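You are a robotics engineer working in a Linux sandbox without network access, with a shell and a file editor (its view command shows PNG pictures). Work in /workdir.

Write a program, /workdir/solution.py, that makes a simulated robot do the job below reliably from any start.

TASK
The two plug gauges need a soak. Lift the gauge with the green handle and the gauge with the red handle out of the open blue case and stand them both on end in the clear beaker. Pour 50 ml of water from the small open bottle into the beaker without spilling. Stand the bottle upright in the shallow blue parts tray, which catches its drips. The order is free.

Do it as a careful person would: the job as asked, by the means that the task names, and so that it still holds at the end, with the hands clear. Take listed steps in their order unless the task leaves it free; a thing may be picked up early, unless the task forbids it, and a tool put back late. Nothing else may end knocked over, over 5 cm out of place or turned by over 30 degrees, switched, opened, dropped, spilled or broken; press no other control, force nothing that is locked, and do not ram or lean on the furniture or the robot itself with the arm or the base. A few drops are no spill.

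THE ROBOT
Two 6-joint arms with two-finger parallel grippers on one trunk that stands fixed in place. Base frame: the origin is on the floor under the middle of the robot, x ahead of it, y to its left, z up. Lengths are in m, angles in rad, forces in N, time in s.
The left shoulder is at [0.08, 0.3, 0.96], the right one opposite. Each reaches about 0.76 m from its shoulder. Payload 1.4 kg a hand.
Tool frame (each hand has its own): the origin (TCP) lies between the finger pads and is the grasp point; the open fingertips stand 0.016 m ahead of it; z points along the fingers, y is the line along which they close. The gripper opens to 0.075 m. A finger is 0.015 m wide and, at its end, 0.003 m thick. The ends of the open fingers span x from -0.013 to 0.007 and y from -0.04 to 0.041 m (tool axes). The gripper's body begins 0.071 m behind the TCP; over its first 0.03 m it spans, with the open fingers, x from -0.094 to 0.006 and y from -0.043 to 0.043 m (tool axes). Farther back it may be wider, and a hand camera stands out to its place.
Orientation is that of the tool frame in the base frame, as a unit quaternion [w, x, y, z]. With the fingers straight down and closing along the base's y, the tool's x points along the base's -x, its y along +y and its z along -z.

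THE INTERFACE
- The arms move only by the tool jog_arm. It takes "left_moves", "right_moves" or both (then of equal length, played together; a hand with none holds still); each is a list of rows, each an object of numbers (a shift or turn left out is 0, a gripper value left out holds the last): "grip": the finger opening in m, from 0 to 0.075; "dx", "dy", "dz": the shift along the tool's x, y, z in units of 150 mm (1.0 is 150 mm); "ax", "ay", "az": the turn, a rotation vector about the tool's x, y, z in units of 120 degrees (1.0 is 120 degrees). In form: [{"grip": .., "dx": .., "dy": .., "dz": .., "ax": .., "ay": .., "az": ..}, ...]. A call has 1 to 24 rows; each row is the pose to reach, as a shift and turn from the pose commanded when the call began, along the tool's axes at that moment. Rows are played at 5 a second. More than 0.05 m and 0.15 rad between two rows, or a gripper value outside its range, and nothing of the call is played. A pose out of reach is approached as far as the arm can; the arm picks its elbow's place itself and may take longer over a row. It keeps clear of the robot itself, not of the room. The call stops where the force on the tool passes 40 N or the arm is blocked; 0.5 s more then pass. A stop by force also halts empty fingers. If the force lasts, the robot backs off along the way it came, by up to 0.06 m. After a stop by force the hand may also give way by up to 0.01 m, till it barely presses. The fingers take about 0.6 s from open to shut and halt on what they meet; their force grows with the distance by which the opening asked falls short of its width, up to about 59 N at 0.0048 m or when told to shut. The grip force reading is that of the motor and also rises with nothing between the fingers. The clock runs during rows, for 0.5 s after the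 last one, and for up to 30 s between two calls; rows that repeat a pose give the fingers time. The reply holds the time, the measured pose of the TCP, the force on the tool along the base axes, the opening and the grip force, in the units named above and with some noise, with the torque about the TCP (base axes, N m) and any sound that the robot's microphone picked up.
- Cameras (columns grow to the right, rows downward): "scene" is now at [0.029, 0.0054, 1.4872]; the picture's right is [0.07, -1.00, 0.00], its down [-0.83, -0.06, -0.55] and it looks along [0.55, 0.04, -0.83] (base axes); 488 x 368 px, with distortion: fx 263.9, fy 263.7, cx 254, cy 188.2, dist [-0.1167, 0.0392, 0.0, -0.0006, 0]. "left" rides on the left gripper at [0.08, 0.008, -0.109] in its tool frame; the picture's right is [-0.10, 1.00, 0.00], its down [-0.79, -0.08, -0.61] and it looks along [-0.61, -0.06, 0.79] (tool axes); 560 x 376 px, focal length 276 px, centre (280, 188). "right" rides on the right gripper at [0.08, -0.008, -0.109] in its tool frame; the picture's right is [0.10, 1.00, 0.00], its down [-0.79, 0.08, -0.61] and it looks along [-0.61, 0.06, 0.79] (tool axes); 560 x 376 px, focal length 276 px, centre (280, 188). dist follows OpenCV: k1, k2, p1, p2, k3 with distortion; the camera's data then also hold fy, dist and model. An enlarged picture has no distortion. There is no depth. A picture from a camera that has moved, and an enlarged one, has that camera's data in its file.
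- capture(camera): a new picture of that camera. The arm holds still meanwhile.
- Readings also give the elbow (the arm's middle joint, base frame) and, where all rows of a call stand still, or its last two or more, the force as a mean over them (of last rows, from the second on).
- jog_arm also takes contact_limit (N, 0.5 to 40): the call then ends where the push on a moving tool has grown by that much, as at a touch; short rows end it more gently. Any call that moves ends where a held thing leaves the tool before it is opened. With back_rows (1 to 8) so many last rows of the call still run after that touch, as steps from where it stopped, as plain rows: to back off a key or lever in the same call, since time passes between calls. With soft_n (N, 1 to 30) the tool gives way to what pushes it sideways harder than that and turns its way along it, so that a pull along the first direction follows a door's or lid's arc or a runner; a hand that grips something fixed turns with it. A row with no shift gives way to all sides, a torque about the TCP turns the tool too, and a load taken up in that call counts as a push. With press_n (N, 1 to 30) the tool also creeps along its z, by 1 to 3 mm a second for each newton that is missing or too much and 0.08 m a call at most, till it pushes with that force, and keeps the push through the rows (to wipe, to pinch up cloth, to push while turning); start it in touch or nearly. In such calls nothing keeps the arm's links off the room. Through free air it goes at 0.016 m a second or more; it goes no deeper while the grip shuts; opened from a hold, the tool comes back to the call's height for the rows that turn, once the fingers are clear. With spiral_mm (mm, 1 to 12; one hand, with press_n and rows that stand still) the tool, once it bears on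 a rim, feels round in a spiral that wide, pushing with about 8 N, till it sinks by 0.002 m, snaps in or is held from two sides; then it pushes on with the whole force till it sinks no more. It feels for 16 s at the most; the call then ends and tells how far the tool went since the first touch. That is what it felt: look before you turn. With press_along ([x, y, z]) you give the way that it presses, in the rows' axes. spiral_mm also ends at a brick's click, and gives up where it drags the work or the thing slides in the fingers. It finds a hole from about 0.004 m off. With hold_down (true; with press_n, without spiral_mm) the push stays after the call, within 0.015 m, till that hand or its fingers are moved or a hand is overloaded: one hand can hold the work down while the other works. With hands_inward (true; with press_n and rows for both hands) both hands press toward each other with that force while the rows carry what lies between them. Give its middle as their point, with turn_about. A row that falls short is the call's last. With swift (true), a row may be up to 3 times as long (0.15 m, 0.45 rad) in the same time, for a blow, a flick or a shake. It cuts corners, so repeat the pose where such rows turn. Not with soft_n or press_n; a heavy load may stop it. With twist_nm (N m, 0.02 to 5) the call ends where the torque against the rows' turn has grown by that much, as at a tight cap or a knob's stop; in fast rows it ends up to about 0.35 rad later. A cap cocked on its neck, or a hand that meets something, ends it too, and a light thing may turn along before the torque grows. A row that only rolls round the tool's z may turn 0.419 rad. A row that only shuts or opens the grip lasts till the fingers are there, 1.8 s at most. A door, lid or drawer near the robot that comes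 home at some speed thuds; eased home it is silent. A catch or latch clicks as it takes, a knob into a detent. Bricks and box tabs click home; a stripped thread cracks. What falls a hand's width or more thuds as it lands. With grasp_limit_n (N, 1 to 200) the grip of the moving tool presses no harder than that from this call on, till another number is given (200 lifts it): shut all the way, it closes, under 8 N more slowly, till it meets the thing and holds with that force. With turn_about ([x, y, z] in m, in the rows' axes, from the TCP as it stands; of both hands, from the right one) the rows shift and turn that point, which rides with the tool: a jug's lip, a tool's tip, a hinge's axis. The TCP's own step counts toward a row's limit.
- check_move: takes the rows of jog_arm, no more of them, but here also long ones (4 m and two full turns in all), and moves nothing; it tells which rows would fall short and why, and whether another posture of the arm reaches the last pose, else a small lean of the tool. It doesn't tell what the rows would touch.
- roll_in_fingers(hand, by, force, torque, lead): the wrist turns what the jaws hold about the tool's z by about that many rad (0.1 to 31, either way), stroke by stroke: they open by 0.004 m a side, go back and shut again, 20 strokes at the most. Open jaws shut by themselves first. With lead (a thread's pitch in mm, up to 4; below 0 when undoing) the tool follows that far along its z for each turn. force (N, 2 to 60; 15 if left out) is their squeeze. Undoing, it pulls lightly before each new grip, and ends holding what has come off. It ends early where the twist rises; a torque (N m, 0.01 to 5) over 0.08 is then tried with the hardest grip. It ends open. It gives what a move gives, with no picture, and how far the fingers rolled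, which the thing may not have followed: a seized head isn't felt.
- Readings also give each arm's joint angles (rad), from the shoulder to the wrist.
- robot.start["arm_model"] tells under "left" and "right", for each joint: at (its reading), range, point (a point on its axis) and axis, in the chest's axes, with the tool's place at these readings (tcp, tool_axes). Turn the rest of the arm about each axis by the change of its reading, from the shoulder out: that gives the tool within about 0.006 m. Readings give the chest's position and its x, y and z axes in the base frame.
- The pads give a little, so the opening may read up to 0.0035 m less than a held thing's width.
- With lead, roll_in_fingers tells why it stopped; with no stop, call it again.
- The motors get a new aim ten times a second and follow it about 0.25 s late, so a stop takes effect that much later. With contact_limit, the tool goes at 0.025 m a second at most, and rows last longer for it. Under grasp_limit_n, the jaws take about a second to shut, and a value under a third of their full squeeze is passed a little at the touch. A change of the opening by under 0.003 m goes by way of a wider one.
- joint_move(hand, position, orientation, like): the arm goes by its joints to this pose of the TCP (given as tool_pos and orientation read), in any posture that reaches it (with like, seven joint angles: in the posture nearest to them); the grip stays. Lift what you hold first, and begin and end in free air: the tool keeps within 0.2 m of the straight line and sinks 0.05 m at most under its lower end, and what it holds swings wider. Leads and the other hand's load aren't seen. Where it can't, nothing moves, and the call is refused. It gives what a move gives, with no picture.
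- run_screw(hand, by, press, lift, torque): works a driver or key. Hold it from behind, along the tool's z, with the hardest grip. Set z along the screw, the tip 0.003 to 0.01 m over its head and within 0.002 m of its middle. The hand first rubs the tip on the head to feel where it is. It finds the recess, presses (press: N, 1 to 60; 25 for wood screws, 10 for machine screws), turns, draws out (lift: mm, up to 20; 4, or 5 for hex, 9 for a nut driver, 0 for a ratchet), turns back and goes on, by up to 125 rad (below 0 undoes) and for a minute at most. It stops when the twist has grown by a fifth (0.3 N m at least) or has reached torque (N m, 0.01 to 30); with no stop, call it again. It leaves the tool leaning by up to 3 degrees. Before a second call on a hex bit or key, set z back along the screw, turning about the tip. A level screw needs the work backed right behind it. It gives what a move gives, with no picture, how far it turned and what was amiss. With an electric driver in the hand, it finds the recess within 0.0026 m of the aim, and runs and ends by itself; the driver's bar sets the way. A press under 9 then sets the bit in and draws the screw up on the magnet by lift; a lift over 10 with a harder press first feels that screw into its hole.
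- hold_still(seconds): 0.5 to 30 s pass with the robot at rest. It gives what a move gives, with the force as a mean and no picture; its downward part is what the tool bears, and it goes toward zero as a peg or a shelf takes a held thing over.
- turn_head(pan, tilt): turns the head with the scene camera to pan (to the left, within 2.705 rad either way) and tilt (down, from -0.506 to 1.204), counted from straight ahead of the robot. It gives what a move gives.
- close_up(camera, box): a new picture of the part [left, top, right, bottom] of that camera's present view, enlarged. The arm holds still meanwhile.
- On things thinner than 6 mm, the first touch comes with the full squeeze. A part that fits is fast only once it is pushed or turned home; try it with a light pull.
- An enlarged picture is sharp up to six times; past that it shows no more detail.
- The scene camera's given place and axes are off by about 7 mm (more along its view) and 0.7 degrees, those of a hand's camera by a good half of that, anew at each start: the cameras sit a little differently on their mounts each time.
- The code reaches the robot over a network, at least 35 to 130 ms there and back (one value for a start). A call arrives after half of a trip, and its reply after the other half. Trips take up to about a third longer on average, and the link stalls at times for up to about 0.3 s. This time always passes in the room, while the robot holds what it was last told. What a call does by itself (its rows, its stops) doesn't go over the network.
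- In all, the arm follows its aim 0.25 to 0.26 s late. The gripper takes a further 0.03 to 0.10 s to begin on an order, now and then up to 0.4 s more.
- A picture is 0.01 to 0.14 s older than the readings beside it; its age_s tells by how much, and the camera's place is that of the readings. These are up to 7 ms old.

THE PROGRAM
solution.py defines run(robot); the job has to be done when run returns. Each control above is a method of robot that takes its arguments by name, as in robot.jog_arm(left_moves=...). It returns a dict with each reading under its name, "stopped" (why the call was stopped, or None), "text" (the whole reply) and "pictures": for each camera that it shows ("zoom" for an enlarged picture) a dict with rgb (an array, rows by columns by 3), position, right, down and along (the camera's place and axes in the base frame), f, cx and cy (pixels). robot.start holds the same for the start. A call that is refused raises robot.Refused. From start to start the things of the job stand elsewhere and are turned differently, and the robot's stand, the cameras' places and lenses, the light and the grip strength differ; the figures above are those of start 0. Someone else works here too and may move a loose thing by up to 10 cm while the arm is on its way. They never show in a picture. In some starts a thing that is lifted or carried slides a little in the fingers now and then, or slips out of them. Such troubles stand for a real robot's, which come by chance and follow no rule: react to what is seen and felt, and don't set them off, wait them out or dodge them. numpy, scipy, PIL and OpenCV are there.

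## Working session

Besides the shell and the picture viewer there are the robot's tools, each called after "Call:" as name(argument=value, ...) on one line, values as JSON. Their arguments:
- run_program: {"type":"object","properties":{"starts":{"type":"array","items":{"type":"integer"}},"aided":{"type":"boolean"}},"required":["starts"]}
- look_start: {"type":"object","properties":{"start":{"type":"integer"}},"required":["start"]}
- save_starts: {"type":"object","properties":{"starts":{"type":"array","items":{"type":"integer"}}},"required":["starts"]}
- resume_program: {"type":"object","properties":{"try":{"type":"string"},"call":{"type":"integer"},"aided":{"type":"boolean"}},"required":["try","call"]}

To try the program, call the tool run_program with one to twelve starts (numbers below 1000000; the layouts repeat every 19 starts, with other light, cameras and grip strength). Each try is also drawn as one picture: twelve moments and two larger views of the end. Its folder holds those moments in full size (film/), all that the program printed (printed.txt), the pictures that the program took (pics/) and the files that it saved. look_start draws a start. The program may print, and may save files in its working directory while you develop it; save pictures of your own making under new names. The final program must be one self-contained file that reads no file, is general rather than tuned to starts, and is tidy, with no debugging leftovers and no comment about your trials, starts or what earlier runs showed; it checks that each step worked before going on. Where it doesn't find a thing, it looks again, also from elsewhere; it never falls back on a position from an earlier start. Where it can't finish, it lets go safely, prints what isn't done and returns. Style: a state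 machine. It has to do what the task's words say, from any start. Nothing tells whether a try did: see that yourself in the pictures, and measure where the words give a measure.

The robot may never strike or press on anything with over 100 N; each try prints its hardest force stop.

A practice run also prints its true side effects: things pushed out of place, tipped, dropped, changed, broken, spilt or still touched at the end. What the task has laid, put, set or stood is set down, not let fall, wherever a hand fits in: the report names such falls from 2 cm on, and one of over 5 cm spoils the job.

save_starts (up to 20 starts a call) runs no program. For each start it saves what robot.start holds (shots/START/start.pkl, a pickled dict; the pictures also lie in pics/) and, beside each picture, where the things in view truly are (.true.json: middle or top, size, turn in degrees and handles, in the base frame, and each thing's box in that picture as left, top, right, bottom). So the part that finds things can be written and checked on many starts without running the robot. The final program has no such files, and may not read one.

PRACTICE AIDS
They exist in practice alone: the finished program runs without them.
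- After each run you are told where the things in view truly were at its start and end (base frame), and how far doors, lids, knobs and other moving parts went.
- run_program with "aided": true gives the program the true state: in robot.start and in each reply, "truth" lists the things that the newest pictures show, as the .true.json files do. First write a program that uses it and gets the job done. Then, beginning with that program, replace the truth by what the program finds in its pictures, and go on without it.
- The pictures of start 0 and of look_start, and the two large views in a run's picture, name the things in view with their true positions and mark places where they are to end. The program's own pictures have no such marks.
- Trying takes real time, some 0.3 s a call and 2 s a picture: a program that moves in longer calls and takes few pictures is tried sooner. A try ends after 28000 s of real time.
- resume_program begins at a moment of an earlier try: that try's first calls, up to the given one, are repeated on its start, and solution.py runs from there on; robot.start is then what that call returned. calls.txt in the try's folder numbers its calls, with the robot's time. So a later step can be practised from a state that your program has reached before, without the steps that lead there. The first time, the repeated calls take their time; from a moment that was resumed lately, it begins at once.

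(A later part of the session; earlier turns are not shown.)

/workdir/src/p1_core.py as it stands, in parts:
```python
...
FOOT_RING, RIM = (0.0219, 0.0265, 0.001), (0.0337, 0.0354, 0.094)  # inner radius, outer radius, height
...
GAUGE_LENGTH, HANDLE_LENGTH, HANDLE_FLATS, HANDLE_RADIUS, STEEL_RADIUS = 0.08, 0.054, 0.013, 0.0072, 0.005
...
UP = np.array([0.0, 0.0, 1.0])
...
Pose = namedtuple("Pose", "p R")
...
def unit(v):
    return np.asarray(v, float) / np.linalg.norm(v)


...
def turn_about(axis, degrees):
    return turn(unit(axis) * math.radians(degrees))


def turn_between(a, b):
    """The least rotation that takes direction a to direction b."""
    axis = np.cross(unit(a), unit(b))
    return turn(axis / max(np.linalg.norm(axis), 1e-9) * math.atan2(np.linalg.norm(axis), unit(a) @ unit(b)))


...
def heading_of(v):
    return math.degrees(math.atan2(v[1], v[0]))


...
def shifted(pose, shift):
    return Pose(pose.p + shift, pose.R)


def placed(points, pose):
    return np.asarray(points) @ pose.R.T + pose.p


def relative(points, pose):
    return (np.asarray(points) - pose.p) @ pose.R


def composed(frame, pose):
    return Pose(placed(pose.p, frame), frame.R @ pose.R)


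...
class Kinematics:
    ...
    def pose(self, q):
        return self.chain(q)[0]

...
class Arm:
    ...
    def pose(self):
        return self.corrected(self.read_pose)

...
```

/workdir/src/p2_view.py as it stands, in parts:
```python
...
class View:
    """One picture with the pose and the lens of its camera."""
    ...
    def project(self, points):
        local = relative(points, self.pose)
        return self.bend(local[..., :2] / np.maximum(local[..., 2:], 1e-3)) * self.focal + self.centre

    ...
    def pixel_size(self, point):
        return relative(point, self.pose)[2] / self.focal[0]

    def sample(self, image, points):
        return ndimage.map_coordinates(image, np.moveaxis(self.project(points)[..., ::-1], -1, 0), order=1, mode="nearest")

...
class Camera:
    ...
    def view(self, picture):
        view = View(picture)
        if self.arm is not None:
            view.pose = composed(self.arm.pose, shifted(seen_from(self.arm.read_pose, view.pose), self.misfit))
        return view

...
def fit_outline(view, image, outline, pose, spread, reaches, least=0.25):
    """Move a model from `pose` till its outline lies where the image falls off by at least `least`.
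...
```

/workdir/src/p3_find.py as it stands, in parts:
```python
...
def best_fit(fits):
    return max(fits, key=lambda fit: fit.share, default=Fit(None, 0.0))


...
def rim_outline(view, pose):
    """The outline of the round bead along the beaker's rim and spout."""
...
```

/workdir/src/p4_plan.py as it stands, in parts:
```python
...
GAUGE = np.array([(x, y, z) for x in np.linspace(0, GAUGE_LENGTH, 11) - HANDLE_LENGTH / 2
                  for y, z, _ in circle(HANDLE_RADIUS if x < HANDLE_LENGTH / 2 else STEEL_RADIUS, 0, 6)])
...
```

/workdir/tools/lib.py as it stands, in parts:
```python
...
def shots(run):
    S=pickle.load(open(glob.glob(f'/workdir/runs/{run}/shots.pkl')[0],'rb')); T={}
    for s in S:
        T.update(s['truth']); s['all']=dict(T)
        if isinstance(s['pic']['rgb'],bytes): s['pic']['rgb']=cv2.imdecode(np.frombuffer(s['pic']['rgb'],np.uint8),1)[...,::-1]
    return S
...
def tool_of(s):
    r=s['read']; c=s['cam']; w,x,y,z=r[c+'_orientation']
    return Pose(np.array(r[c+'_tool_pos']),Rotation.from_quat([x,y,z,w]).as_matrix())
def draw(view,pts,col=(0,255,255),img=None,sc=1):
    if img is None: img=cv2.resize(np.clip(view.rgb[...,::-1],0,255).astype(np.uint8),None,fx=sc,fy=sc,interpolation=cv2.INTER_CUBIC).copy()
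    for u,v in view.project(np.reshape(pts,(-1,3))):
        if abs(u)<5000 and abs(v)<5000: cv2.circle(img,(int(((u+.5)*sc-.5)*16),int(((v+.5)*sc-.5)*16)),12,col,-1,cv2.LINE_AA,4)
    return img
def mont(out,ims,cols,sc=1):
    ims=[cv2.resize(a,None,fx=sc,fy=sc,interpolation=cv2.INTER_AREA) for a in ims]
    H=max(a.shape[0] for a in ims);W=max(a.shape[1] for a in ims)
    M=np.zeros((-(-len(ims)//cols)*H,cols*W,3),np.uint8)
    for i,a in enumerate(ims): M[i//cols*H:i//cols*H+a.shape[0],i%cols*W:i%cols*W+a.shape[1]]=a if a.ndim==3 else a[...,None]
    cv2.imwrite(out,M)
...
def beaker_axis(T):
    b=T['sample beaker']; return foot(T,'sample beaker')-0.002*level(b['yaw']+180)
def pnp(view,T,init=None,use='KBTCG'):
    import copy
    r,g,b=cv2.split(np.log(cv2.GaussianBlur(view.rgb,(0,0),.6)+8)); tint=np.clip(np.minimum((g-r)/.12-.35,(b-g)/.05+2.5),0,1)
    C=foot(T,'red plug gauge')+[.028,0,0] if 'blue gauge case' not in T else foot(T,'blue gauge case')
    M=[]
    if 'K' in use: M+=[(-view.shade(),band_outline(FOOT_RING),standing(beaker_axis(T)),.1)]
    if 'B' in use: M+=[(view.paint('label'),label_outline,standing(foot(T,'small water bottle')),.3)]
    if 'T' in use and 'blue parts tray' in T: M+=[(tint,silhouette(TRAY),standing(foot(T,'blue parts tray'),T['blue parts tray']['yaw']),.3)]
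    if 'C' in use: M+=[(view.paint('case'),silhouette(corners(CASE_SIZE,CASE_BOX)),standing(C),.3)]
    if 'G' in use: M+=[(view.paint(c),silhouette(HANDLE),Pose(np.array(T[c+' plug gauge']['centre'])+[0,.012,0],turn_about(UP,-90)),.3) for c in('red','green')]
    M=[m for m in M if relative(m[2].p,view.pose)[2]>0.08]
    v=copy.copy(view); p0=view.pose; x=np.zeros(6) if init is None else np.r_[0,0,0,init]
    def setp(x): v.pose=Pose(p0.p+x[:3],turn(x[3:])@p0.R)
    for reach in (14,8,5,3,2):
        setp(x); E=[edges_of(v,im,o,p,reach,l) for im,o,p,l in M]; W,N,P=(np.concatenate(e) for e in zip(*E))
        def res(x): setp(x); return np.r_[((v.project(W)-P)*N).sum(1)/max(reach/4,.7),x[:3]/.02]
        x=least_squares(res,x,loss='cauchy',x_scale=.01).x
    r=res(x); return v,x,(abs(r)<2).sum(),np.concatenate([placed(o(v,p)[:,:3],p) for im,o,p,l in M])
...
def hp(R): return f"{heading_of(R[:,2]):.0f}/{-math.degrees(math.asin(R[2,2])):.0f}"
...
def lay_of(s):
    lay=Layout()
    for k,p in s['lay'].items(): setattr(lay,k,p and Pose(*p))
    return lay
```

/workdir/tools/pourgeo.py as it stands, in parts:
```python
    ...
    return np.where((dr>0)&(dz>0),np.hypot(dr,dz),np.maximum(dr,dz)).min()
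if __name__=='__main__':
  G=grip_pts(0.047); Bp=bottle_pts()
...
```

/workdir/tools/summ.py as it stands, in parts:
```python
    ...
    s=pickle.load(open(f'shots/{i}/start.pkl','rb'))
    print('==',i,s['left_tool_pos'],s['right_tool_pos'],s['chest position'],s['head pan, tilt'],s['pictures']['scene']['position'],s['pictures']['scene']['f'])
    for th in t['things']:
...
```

```bash
cd /workdir; cat > /tmp/t53.py <<'E'
exec(open('/workdir/tools/lib.py').read())
ims=[];ims2=[]
for k in (1,4,10,13,17,18):
    S=shots(f'016_start{k}')
    print(k,[(i,s['tag'][:7],s['cam'][0],int(s['zoom'])) for i,s in enumerate(S) if s['tag'] in('aim','rimzoom')])
    z=[s for s in S if s['tag']=='rimzoom']
    for s in z[:2]: ims.append(s['pic']['rgb'][...,::-1].copy())
    z=[s for s in S if s['tag']=='aim']
    for s in z[-2:]: ims2.append(s['pic']['rgb'][...,::-1].copy())
mont('view/a.png',ims,4,.8); mont('view/b.png',ims2,4,.9)
E
python3 /tmp/t53.py; grep -h " aim " runs/016_*/log.txt | cut -c1-120
```

```text
1 [(21, 'aim', 's', 1), (24, 'aim', 's', 1), (27, 'aim', 's', 1), (28, 'rimzoom', 'r', 1), (48, 'aim', 's', 1), (51, 'aim', 's', 1), (54, 'aim', 's', 1), (55, 'rimzoom', 'r', 1)]
4 [(30, 'aim', 's', 1), (33, 'aim', 's', 1), (36, 'aim', 's', 1), (37, 'rimzoom', 'r', 1), (69, 'aim', 's', 1), (72, 'aim', 's', 1), (75, 'aim', 's', 1), (76, 'rimzoom', 'r', 1)]
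10 [(21, 'aim', 's', 1), (24, 'aim', 's', 1), (27, 'aim', 's', 1), (28, 'rimzoom', 'r', 1), (57, 'aim', 's', 1), (60, 'aim', 's', 1), (63, 'aim', 's', 1), (64, 'rimzoom', 'r', 1)]
13 [(21, 'aim', 's', 1), (24, 'aim', 's', 1), (27, 'aim', 's', 1), (28, 'rimzoom', 'r', 1), (48, 'aim', 's', 1), (51, 'aim', 's', 1), (54, 'aim', 's', 1), (55, 'rimzoom', 'r', 1)]
17 [(21, 'aim', 's', 1), (24, 'aim', 's', 1), (27, 'aim', 's', 1), (28, 'rimzoom', 'r', 1), (48, 'aim', 's', 1), (51, 'aim', 's', 1), (54, 'aim', 's', 1), (55, 'rimzoom', 'r', 1)]
18 [(21, 'aim', 's', 1), (24, 'aim', 's', 1), (27, 'aim', 's', 1), (28, 'rimzoom', 'r', 1), (48, 'aim', 's', 1), (51, 'aim', 's', 1), (54, 'aim', 's', 1), (55, 'rimzoom', 'r', 1)]
[22 108s] aim 73/38 [ 20.8 -11.6  -8.9] tracking [ 0.3  0.1 -0.2]
[25 112s] aim 73/32 [ 0.7  0.4 -0.7] tracking [ 1.1 -0.6  0.5]
[28 118s] aim 73/40 [-0.4 -1.4 -1.4] tracking [ 1.8 -0.1 -0.4]
[49 236s] aim 89/32 [20.7 -8.5 -7.2] tracking [-0.4  0.8 -0.7]
[52 244s] aim -1/32 [-7.1 -6.5 -1.1] tracking [-0.8 -0.7  1.5]
[55 248s] aim -2/40 [ 0.1 -1.7  2. ] tracking [-0.9 -0.3  4.9]
[22 112s] aim 51/19 [-10.7  11.   18.3] tracking [1.9 0.5 3.1]
[25 117s] aim 51/20 [-0.4 -0.1 -0.8] tracking [ 0.4 -1.1  1. ]
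[28 123s] aim 52/28 [3.1 0.6 0.6] tracking [-0.5 -1.   0.4]
[58 269s] aim 22/20 [-11.2  12.3  16.5] tracking [0.2 1.4 1.5]
[61 275s] aim 21/20 [-0.4  2.1 -0.4] tracking [-0.9 -0.6 -1.7]
[64 277s] aim 21/28 [ 2.5 -0.6  0.3] tracking [-1.7  0.9  0.5]
[22 116s] aim 36/14 [-20.1   1.7   5.6] tracking [ 1.1 -0.2 -0.1]
[25 122s] aim 51/14 [ 1.6 -2.8 -1.6] tracking [ 0.1 -1.6 -2. ]
[28 127s] aim 51/22 [-0.4  2.7  4.1] tracking [ 0.5 -0.2 -3.3]
[49 238s] aim 37/17 [-18.5   0.3   6.8] tracking [0.6 0.7 0.9]
[52 246s] aim 36/17 [ 0.4  0.2 -1.1] tracking [-0.3  0.2 -4.2]
[55 249s] aim 37/25 [ 1.7 -1.9  0.7] tracking [-0.   0.4 -0.3]
[22 107s] aim 50/32 [ 8.9 -7.1  7.3] tracking [-0.1  1.  -1.3]
[25 111s] aim 50/32 [ 1.7 -2.2 -1.5] tracking [ 0.9 -1.1 -1.3]
[28 115s] aim 50/40 [-1.8  3.2 -0.4] tracking [ 1.  -0.5 -0.5]
[49 233s] aim 80/20 [11.9 -8.2  0.4] tracking [ 0.5 -0.2  0.8]
[52 240s] aim 65/25 [-1.2  0.9  2.6] tracking [1.2 1.2 7.7]
[55 244s] aim 65/30 [ 0.1 -0.2  3.4] tracking [ 0.7  1.  -1.4]
[22 109s] aim 52/32 [ 14.7  -8.1 -11.7] tracking [ 1.3  0.4 -0.3]
[25 115s] aim 51/31 [ 1.3 -0.5 -0. ] tracking [ 3.4 -0.1  5.9]
[28 120s] aim 52/41 [-1.6  1.1  5. ] tracking [-3.3 -0.9 -4.5]
[49 231s] aim 37/31 [ 16.2 -11.8 -12.4] tracking [2.  1.5 3.5]
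[52 238s] aim 36/32 [-1.5  1.7 -0.2] tracking [ 1.1 -0.2 -2. ]
[55 240s] aim 36/40 [-0.8 -1.   3.5] tracking [1.1 0.3 0.1]
[31 142s] aim 48/20 [  5.  -22.2   5.4] tracking [ 0.3  0.3 -2.9]
[34 148s] aim 47/20 [ 0.3 -0.8 -0.5] tracking [ 1.3 -1.1  1.7]
[37 153s] aim 48/28 [-2.2  4.2  1. ] tracking [-1.1  0.4 -2.1]
[70 307s] aim 47/23 [  1.7 -20.2   6.3] tracking [ 0.   1.7 -4.5]
[73 313s] aim 48/23 [ 1.9 -2.3 -1.4] tracking [-0.9  2.3  0.4]
[76 318s] aim 48/31 [0.2 0.5 1.1] tracking [-1.6  0.7 -5.3]
```

View /workdir/view/a.png

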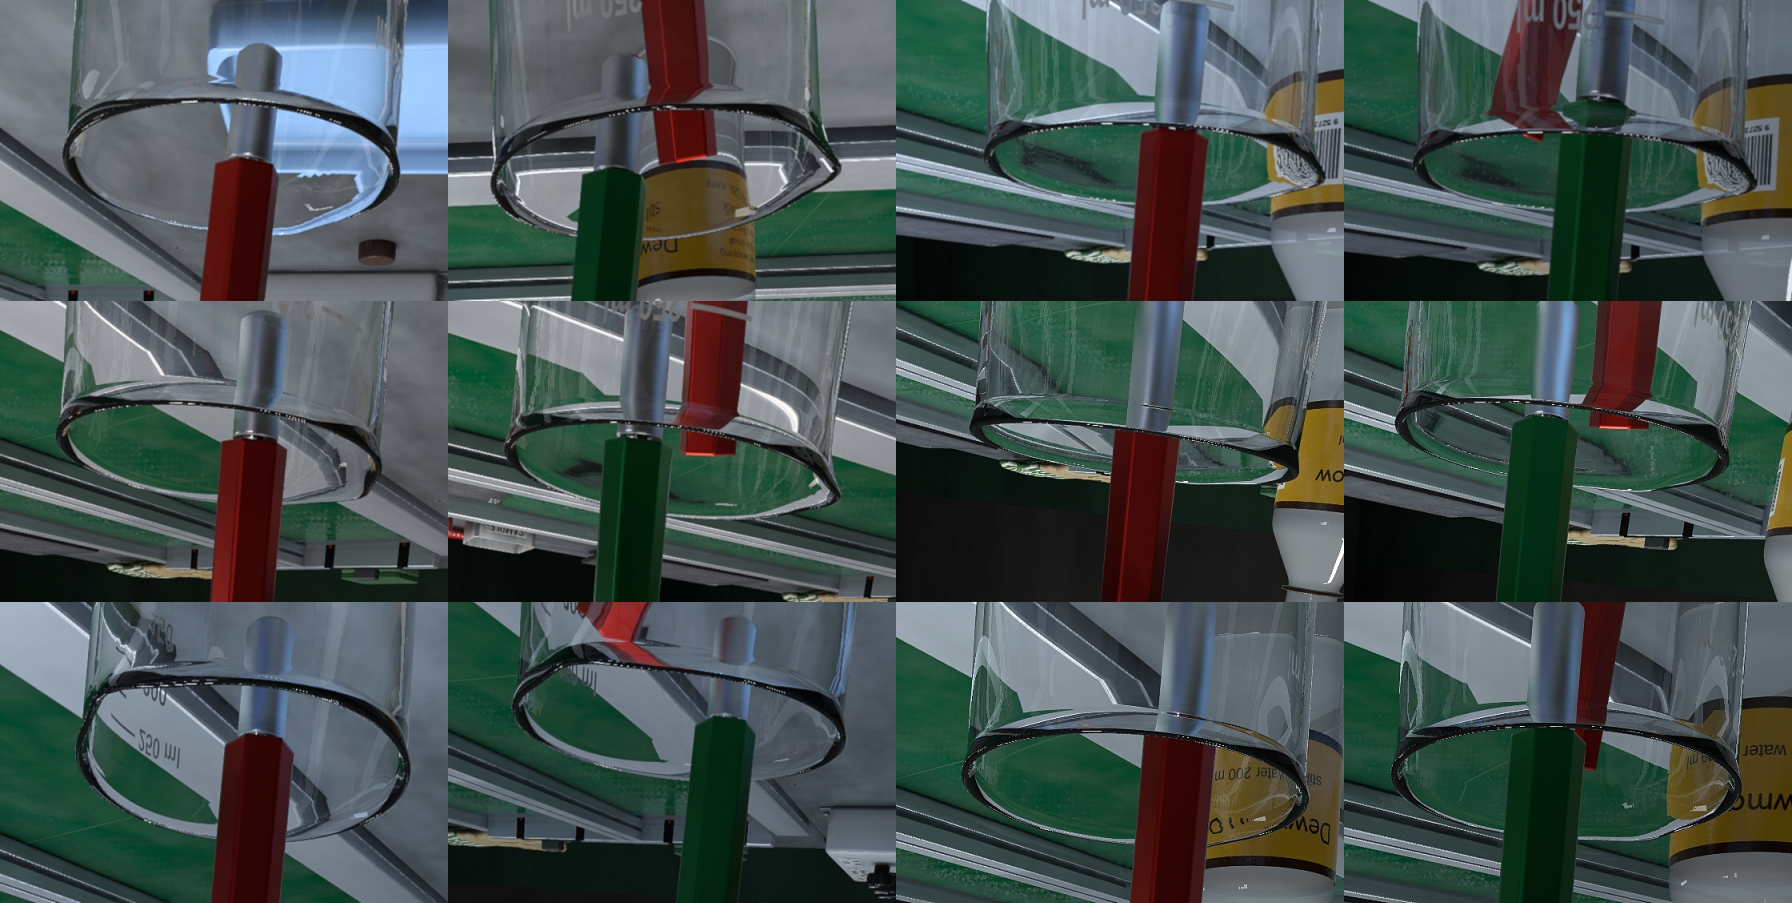

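View /workdir/view/b.png

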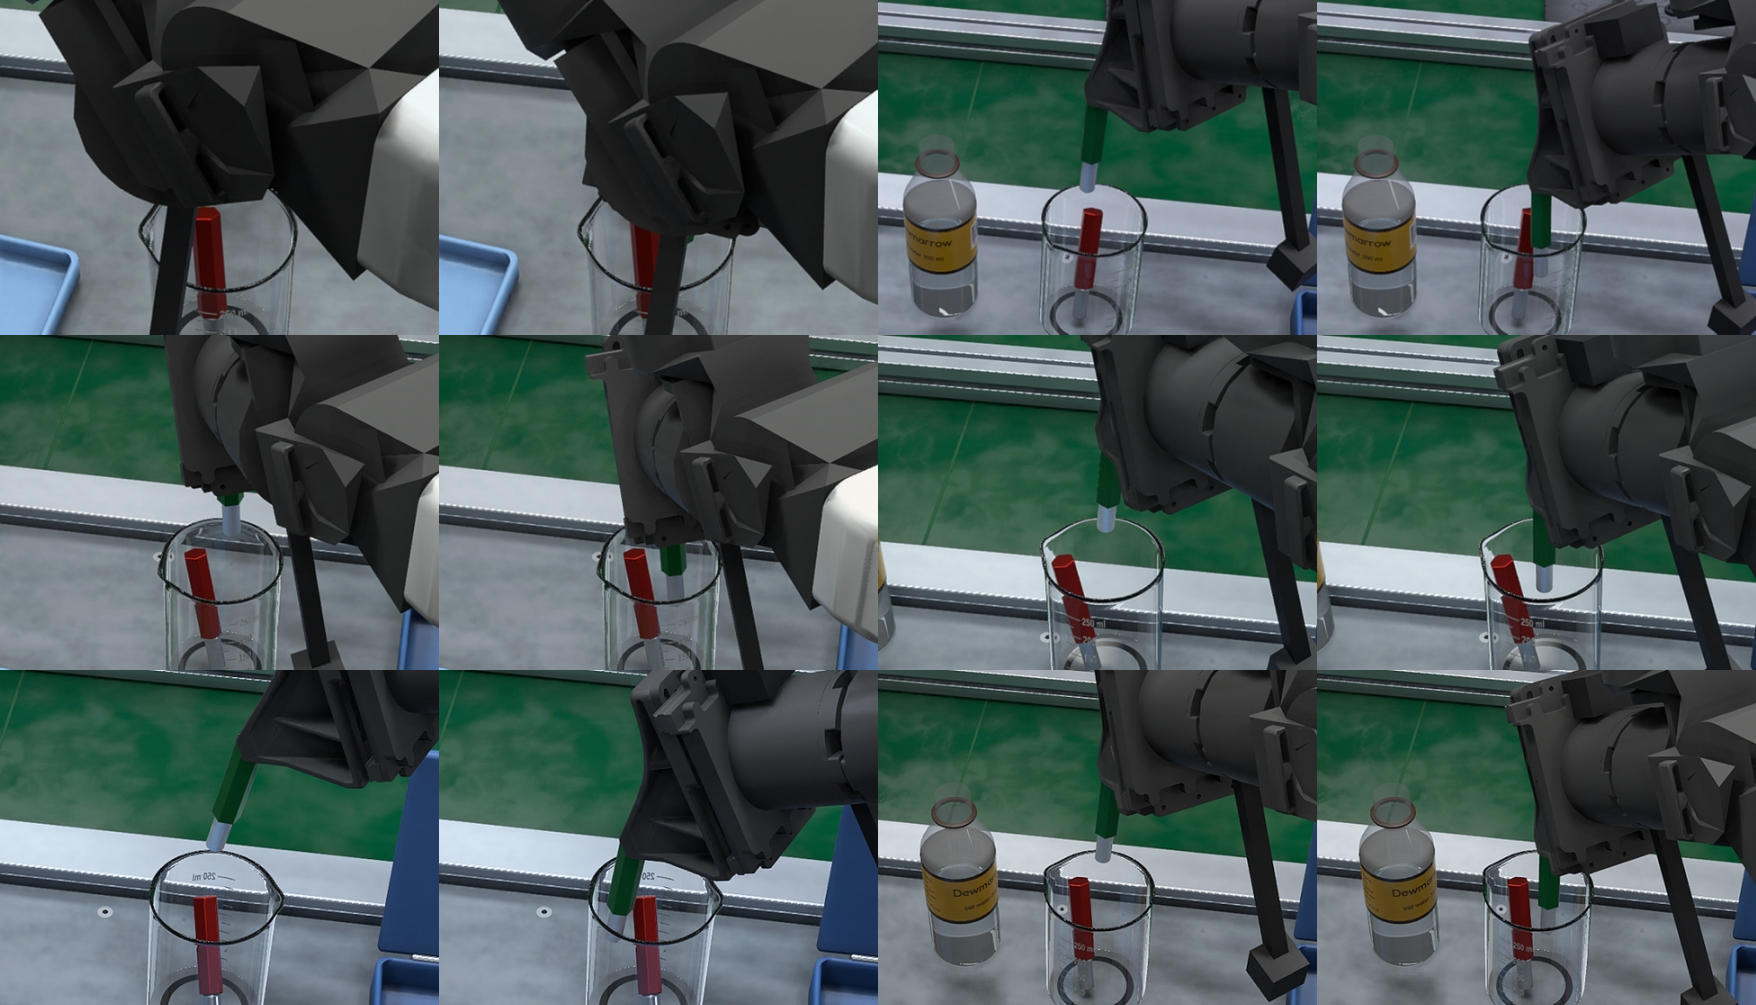

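```bash
cd /workdir; cat > /tmp/t54.py <<'E'
exec(open('/workdir/tools/lib.py').read())
ims=[]
for k in (1,4,10,13,17,18):
    S=shots(f'016_start{k}')
    idx=[i for i,s in enumerate(S) if s['tag']=='aim']
    for i in (idx[0],idx[4]):
        s=S[i-2]; assert s['cam']=='right'
        ims.append(s['pic']['rgb'][...,::-1].copy())
mont('view/a.png',ims,3,1)
E
python3 /tmp/t54.py
```

```text
(no output)
```

View /workdir/view/a.png

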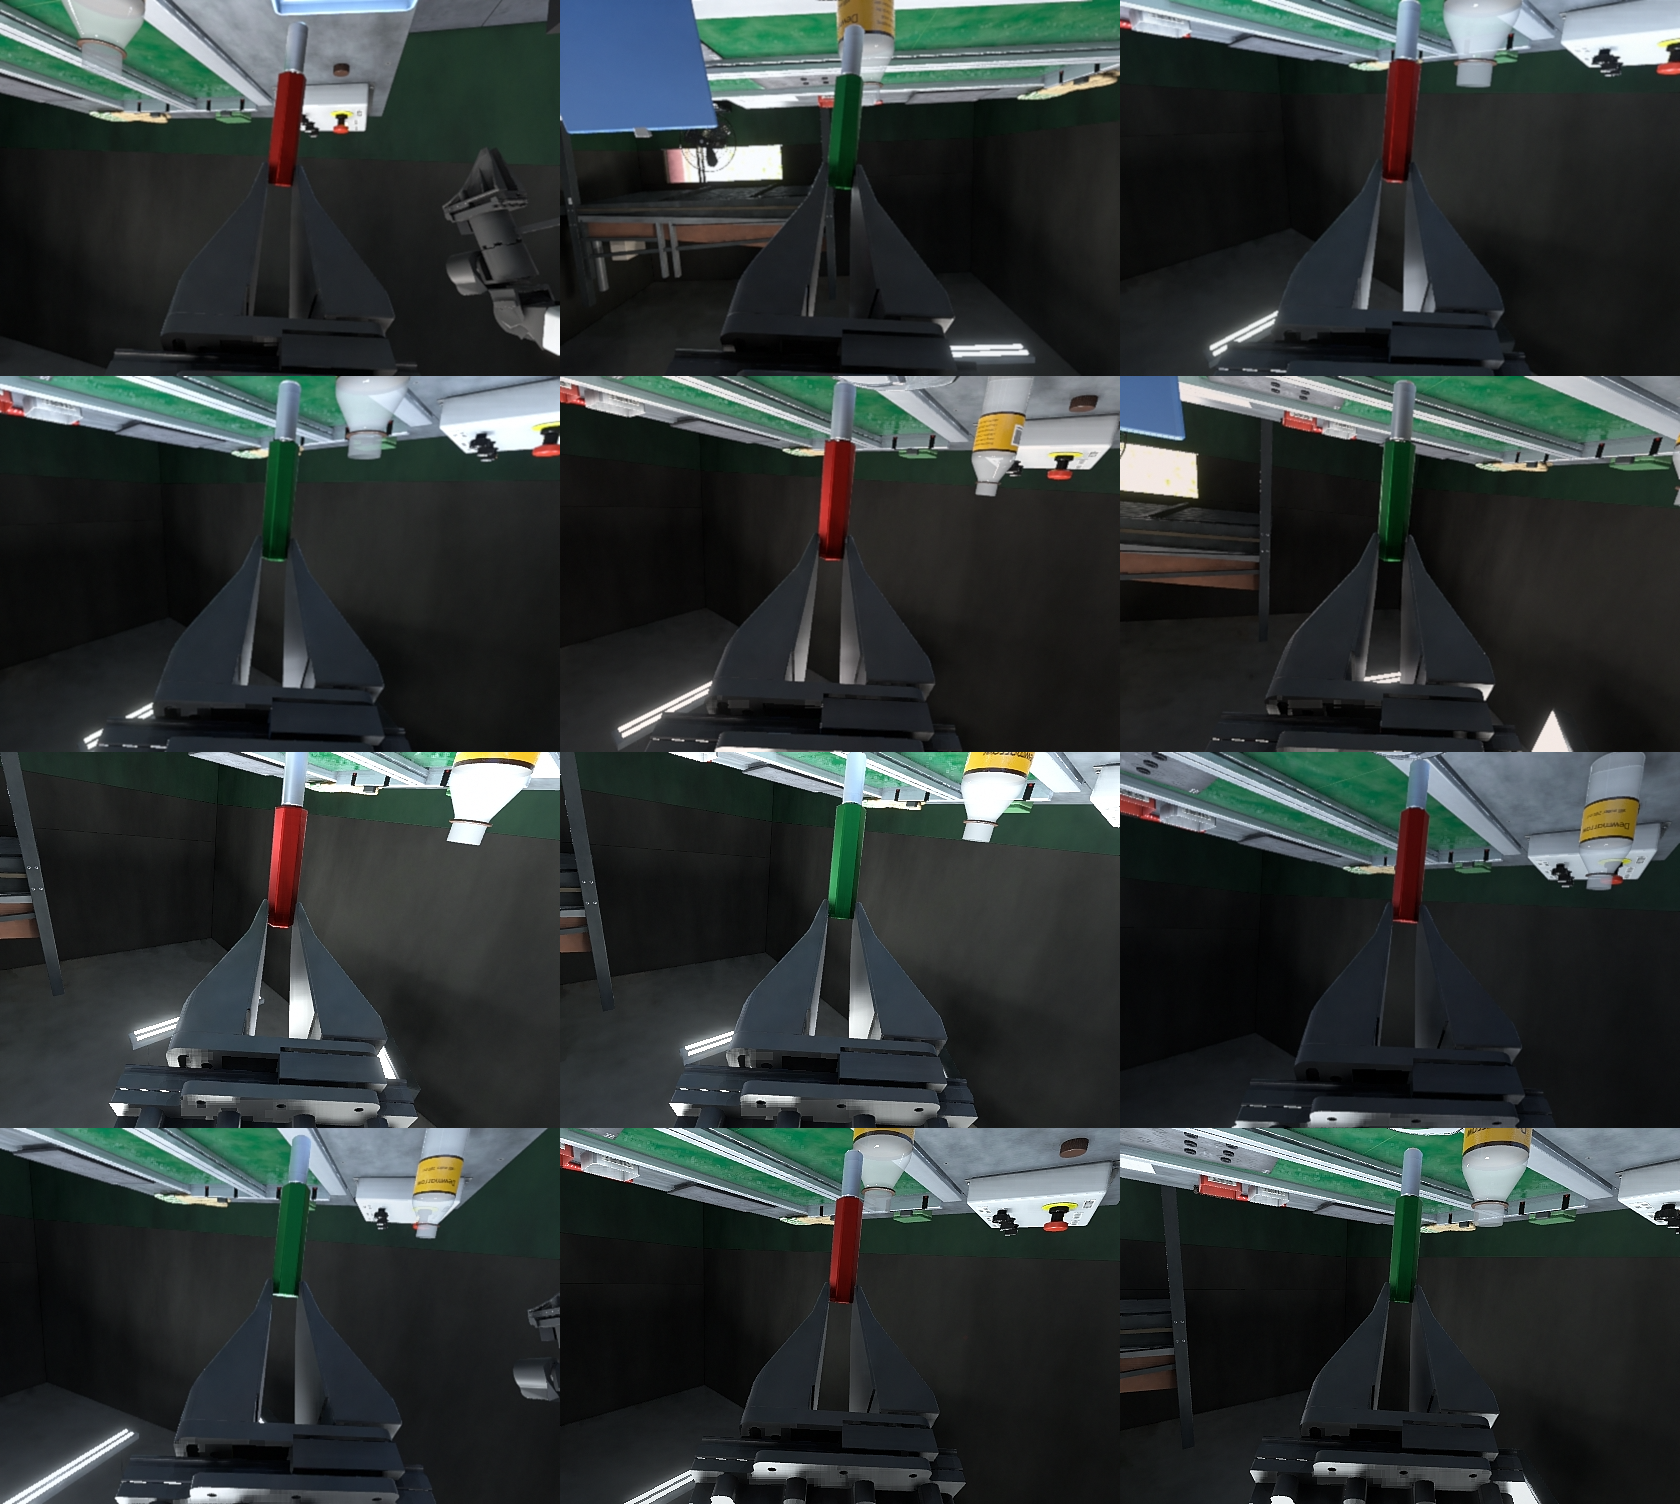

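```bash
cd /workdir; cat > /tmp/t55.py <<'E'
exec(open('/workdir/tools/lib.py').read())
def spot_held_gauge(bare, view, colour, guess):
    now, before = (np.log(cv2.GaussianBlur(v.rgb, (0, 0), 1.2) + 8) for v in (view, bare))
    change = np.minimum(np.abs(now - before - np.median(now - before, axis=(0, 1))).max(axis=2) / 0.3, 1)
    shade, paint = view.shade(1.2), view.paint(colour)
    joint, down = placed([HANDLE_LENGTH / 2, 0, 0], guess), guess.R[:, 0]
    across = turn_between(UP, joint - view.pose.p)[:, :2]
    shifts = np.array(list(itertools.product(np.arange(-0.04, 0.04, 0.0008), repeat=2))) @ across.T
    side = unit(np.cross(down, joint - view.pose.p))
    def mean(image, alongs, besides):
        points = np.array([joint + a * down + b * side for a in alongs for b in besides])
        return view.sample(image, shifts[:, None] + points).mean(axis=1)
    handle = np.linspace(-0.02, -0.004, 4), (-0.005, 0, 0.005)
    steel = np.linspace(0.009, 0.027, 5), (-0.003, 0, 0.003)
    round_ = (steel[0], (-0.0075, 0.0075)), ((0.035,0.039), steel[1]), (handle[0], (-0.0095,0.0095))
    scores = mean(change, *handle) + mean(change, *steel) - sum(mean(change, *r) for r in round_) * 2 / 3
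    scores += mean(paint, *handle) - mean(paint, *steel) + np.clip(mean(shade, *steel) - mean(shade, *handle), 0, 0.7)
    best=np.argmax(scores); far=np.linalg.norm(shifts-shifts[best],axis=1)>.009
    return shifts[best], scores[best], scores[far].max()
if __name__=='__main__':
  ims=[]
  for k in (1,4,10,13,17,18):
    S=shots(f'016_start{k}')
    for i,s in enumerate(S):
        if s['tag']!='aim': continue
        v=View(s['pic']); b=[x for x in S[:i] if x['tag']=='survey' and x['zoom']][-1]; bare=View(b['pic'])
        assert np.allclose(bare.centre,v.centre) and np.allclose(bare.pose.R,v.pose.R,atol=2e-3),(bare.centre,v.centre)
        r=s['read']; w,x,y,z=r['right_orientation']; tool=Pose(np.array(r['right_tool_pos']),Rotation.from_quat([x,y,z,w]).as_matrix())
        g=composed(tool,Pose(*s['hg'])); t0=time.time(); d,sc,sc2=spot_held_gauge(bare,v,s['colour'],g)
        lay=lay_of(s); T=s['all']; true=np.array(T[s['colour']+' plug gauge']['centre'])+np.r_[(lay.beaker.p-beaker_axis(T))[:2],0]
        e=placed([.013,0,0],g)+d-true; ray=unit(true-v.pose.p); A=turn_between(UP,ray); side=unit(np.cross(UP,ray)); upp=np.cross(ray,side)
        print(k,i,s['colour'][0],hp(tool.R),'z %.3f'%tool.p[2],'score %.2f %.2f'%(sc,sc2),'err side,up,along',np.round(np.array([e@side,e@upp,e@ray])*1000,1),'%.1fs'%(time.time()-t0))
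        if i%3==0 or sc<1.8:
            im=draw(v,placed(GAUGE[30:],shifted(g,d))); c=v.project(placed([.027,0,0],g)+d).astype(int); im=np.pad(im,((100,100),(100,100),(0,0)))[c[1]:c[1]+200,c[0]:c[0]+200].copy(); cv2.putText(im,f'{k}/{i} {sc:.1f}',(3,15),0,.5,(0,255,255),1); ims.append(im)
  mont('view/a.png',ims,8)
E
python3 /tmp/t55.py
```

```text
1 21 r 73/38 z 1.082 score 3.40 2.48 err side,up,along [ 0.2 -1.1 19.4] 0.4s
1 24 r 73/32 z 1.072 score 3.34 2.44 err side,up,along [ 1.7 -0.9 20.9] 0.4s
1 27 r 73/40 z 1.016 score 3.52 2.32 err side,up,along [ 0.7 -1.4 21. ] 0.4s
1 48 g 89/32 z 1.081 score 3.34 2.23 err side,up,along [ 0.7 -2.4 18.3] 0.5s
1 51 g -1/32 z 1.073 score 0.90 0.87 err side,up,along [  4.6 -23.1  14.1] 0.5s
1 54 g -2/40 z 1.021 score 1.34 1.34 err side,up,along [-57.4   0.   11.3] 0.5s
4 30 r 48/20 z 1.080 score 3.48 2.55 err side,up,along [-1.2 -1.1 -0.6] 0.4s
4 33 r 47/20 z 1.089 score 3.38 2.61 err side,up,along [-0.8  0.1  0.8] 0.3s
4 36 r 48/28 z 1.031 score 3.26 2.43 err side,up,along [-0.6  0.7 -2.1] 0.3s
4 69 g 47/23 z 1.077 score 3.59 2.93 err side,up,along [-0.4  1.5 -3.6] 0.4s
4 72 g 48/23 z 1.087 score 3.54 3.06 err side,up,along [-0.3  1.8 -0.8] 0.3s
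4 75 g 48/31 z 1.026 score 2.89 2.27 err side,up,along [-0.5 -0.5 -1.5] 0.3s
10 21 r 51/19 z 1.083 score 3.48 2.30 err side,up,along [ -1.3  -0.6 -18.8] 0.3s
10 24 r 51/20 z 1.099 score 3.47 2.87 err side,up,along [ -0.9   1.5 -18.3] 0.3s
10 27 r 52/28 z 1.043 score 3.37 2.52 err side,up,along [ -0.3   0.6 -16.7] 0.3s
10 57 g 22/20 z 1.081 score 1.94 1.75 err side,up,along [ -0.4  -5.3 -17.9] 0.3s
10 60 g 21/20 z 1.094 score 1.98 1.70 err side,up,along [ -2.   -6.9 -17.4] 0.4s
10 63 g 21/28 z 1.041 score 3.11 2.12 err side,up,along [ -1.7  -4.  -16.3] 0.4s
13 21 r 36/14 z 1.079 score 2.85 2.25 err side,up,along [ -0.3   1.6 -18.8] 0.3s
13 24 r 51/14 z 1.083 score 3.59 2.62 err side,up,along [  0.2   1.2 -16.8] 0.3s
13 27 r 51/22 z 1.026 score 3.52 2.58 err side,up,along [  0.3   0.6 -19. ] 0.3s
13 48 g 37/17 z 1.081 score 3.17 2.27 err side,up,along [  0.4   2.1 -18.4] 0.4s
13 51 g 36/17 z 1.082 score 3.07 2.16 err side,up,along [ -0.9   1.5 -17.3] 0.4s
13 54 g 37/25 z 1.033 score 3.13 2.69 err side,up,along [ -1.5   1.1 -16.4] 0.3s
17 21 r 50/32 z 1.084 score 3.63 2.41 err side,up,along [-0.  -0.4  1.4] 0.4s
17 24 r 50/32 z 1.088 score 3.63 2.58 err side,up,along [-0.4 -1.   3.9] 0.3s
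17 27 r 50/40 z 1.033 score 3.28 2.65 err side,up,along [0.5 0.9 2.2] 0.3s
17 48 g 80/20 z 1.082 score 3.63 2.73 err side,up,along [-0.1 -0.1  8.3] 0.3s
17 51 g 65/25 z 1.092 score 3.61 2.88 err side,up,along [0.2 0.2 5.9] 0.4s
17 54 g 65/30 z 1.032 score 3.38 2.23 err side,up,along [-0.1  0.9  2.7] 0.4s
18 21 r 52/32 z 1.082 score 3.56 2.68 err side,up,along [-0.1 -0.6 18.1] 0.4s
18 24 r 51/31 z 1.077 score 3.53 2.76 err side,up,along [ 0.2 -0.4 19.3] 0.4s
18 27 r 52/41 z 1.012 score 3.25 2.43 err side,up,along [ 0.4  0.3 14.3] 0.3s
18 48 g 37/31 z 1.087 score 3.44 2.77 err side,up,along [ 0.6 -0.9 19.4] 0.3s
18 51 g 36/32 z 1.069 score 3.45 2.84 err side,up,along [ 0.7 -0.3 18.8] 0.3s
18 54 g 36/40 z 1.016 score 3.33 2.49 err side,up,along [ 1.2 -0.3 15.7] 0.4s
```

```bash
cd /workdir; cat > /tmp/t56.py <<'E'
exec(open('/tmp/t55.py').read().split("if __name__")[0])
def near_rim_outline(view, pose):
    """pose: at the rim's middle"""
    foot=Pose(-RIM[2] * UP, np.eye(3))
    marks = rim_outline(view, composed(pose, foot)) + [*foot.p, 0, 0]
    near = marks[:, :2] @ unit(relative(view.pose.p, pose)[:2]) / np.hypot(*marks[:, :2].T)
    inner=np.arange(len(marks))<len(marks)//2
    return marks[(near > NEAR) & (inner | (near < OUT))]
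NEAR=-0.35; OUT=0.5
def fit_rim_from_above(view, beaker, sight, along):
    top = Pose(beaker.p + RIM[2] * UP, beaker.R)
    axes = turn_between(UP, sight)
    draws = np.random.default_rng(0).uniform(-1, 1, (20000, 5))
    shifts = draws[:, :3] * (0.005, 0.005, along) @ axes.T
    tilts = Rotation.from_rotvec(np.c_[draws[:, 3:] * 0.1, np.zeros(len(draws))]).as_matrix()
    marks = near_rim_outline(view, top); shade = view.shade(0.0005 / view.pixel_size(top.p))
    out = 0.0009 * marks[:, 3:] @ view.pose.R[:, :2].T
    points = marks[:, :3] @ top.R.T
    light, dark = (view.sample(shade, top.p + shifts[:, None] + (points + side * out) @ tilts.transpose(0, 2, 1)) for side in (1, -1))
    scores = np.clip(light - dark, -0.2, 0.5).mean(axis=1)
    fits=[fit_outline(view, -view.shade(), near_rim_outline, Pose(top.p + shifts[k], tilts[k] @ top.R), (0.004,) * 3 + (0.04, 0.04, 0), (8, 5, 3, 3), 0.15) for k in np.argsort(-scores)[:6]]
    return fits, np.sort(scores)[::-1][:6]
def rimzooms(runs):
  for run in runs:
    S=shots(run)
    for i,s in enumerate(S):
        if s['tag']!='rimzoom': continue
        h=S[i-1]; v=View(h['pic']); bare=View([x for x in S[:i] if x['tag']=='survey' and x['zoom']][-1]['pic'])
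        tool=tool_of(s); g=composed(tool,Pose(*s['hg'])); d,sc,_=spot_held_gauge(bare,v,s['colour'],g)
        lay=lay_of(s); T=s['all']; true=np.array(T[s['colour']+' plug gauge']['centre'])+np.r_[(lay.beaker.p-beaker_axis(T))[:2],0]
        if sc<2.5: d=true-placed([.013,0,0],g)
        s['error']=(d,np.eye(3)); w,tool=hv(s)
        yield run,i,s,w,tool,lay,true,placed([.027,0,0],shifted(g,d))-v.pose.p
if __name__=='__main__':
    ims=[]
    for run,i,s,w,tool,lay,true,sight in rimzooms([f'016_start{k}' for k in (1,4,10,13,17,18)]):
        t0=time.time(); fits,sc=fit_rim_from_above(w,lay.beaker,sight,.03); f=best_fit(fits)
        c=placed([.013,0,0],composed(tool,Pose(*s['hg']))); out=[]
        for x in fits:
            U=turn_between(x.pose.R[:,2],UP); e=lay.beaker.p+RIM[2]*UP+U@(c-x.pose.p)-true
            out.append(f'{x.share:.2f}{np.round(e@turn_about(UP,heading_of(tool.R[:,2]))*1000).astype(int)}')
        print(run,i,'%.2f'%sc[0],' '.join(out),'tilt',np.round(np.degrees(f.pose.R[:2,2]),1),'%.1fs'%(time.time()-t0))
        ims.append(draw(w,placed(near_rim_outline(w,f.pose)[:,:3],f.pose)))
    mont('view/a.png',ims,4,.85)
E
python3 /tmp/t56.py
```

```text
016_start1 28 0.42 0.73[-5 -1 -2] 0.73[-5 -1 -2] 0.54[ 2  1 -7] 0.67[-1  0 -5] 0.75[-5 -1 -2] 0.76[-4 -2 -3] tilt [-0.6  2.1] 1.9s
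016_start1 55 0.36 0.65[-2 -1  0] 0.61[-2 -1  0] 0.53[-5 -2  3] 0.55[-3 -1  1] 0.59[-6 -3  3] 0.58[-6 -3  3] tilt [1.4 5.8] 1.8s
016_start4 37 0.23 0.59[ 2 -2 -2] 0.49[-7  0  1] 0.39[ 0 -1  2] 0.43[-1 -2  0] 0.56[ 9 -4 -6] 0.30[-6 -3  2] tilt [-2.8 -0.4] 1.6s
016_start4 76 0.22 0.38[ 5 -3 -3] 0.46[-1 -3 -2] 0.40[ 5 -3 -3] 0.40[-1 -3 -7] 0.35[ 1 -5 -1] 0.38[-2 -2 -2] tilt [-2.2 -4.1] 1.6s
016_start10 28 0.38 0.73[-3  0  0] 0.73[-3  0  0] 0.73[-3  0  0] 0.71[-5  1  1] 0.73[-3  0  0] 0.71[-3  0  0] tilt [-2. -3.] 1.7s
016_start10 64 0.27 0.67[-7  0  2] 0.67[-7  0  2] 0.69[-8  0  2] 0.65[-9  0  3] 0.70[-1  0 -1] 0.64[-15  -2   5] tilt [-2.  -3.8] 1.7s
016_start13 28 0.27 0.75[0 0 1] 0.52[1 0 4] 0.66[-14   8   5] 0.80[1 0 1] 0.75[0 0 1] 0.59[-17   3   6] tilt [ 1.1 -1.6] 1.6s
016_start13 55 0.33 0.84[-5 -2  0] 0.73[-5 -2  0] 0.77[-8 -2  2] 0.71[-5 -2  0] 0.73[-4 -1  0] 0.82[-5 -2  0] tilt [ 1.2 -2.2] 1.4s
016_start17 28 0.48 0.65[-3  0  1] 0.69[-3  0  1] 0.65[-2  0  1] 0.67[-3  0  1] 0.69[-2  0  1] 0.69[-2  0  1] tilt [-1.1 -1.3] 1.6s
016_start17 55 0.40 0.69[-3 -1  1] 0.70[-5 -2  3] 0.71[-3 -1  1] 0.73[-3 -1  1] 0.68[-5 -2  3] 0.71[-3 -1  1] tilt [-0.5 -0.8] 1.3s
016_start18 28 0.37 0.77[ 1 -1  0] 0.77[-5 -2  3] 0.77[ 1 -1  0] 0.77[ 1 -1  0] 0.74[ 1 -1  0] 0.70[ 0 -1  1] tilt [1.4 2.5] 1.7s
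016_start18 55 0.35 0.81[1 0 0] 0.74[0 0 0] 0.57[ 3  1 -2] 0.72[0 0 0] 0.74[0 0 0] 0.57[ 3  1 -2] tilt [1.9 3.6] 1.5s
```

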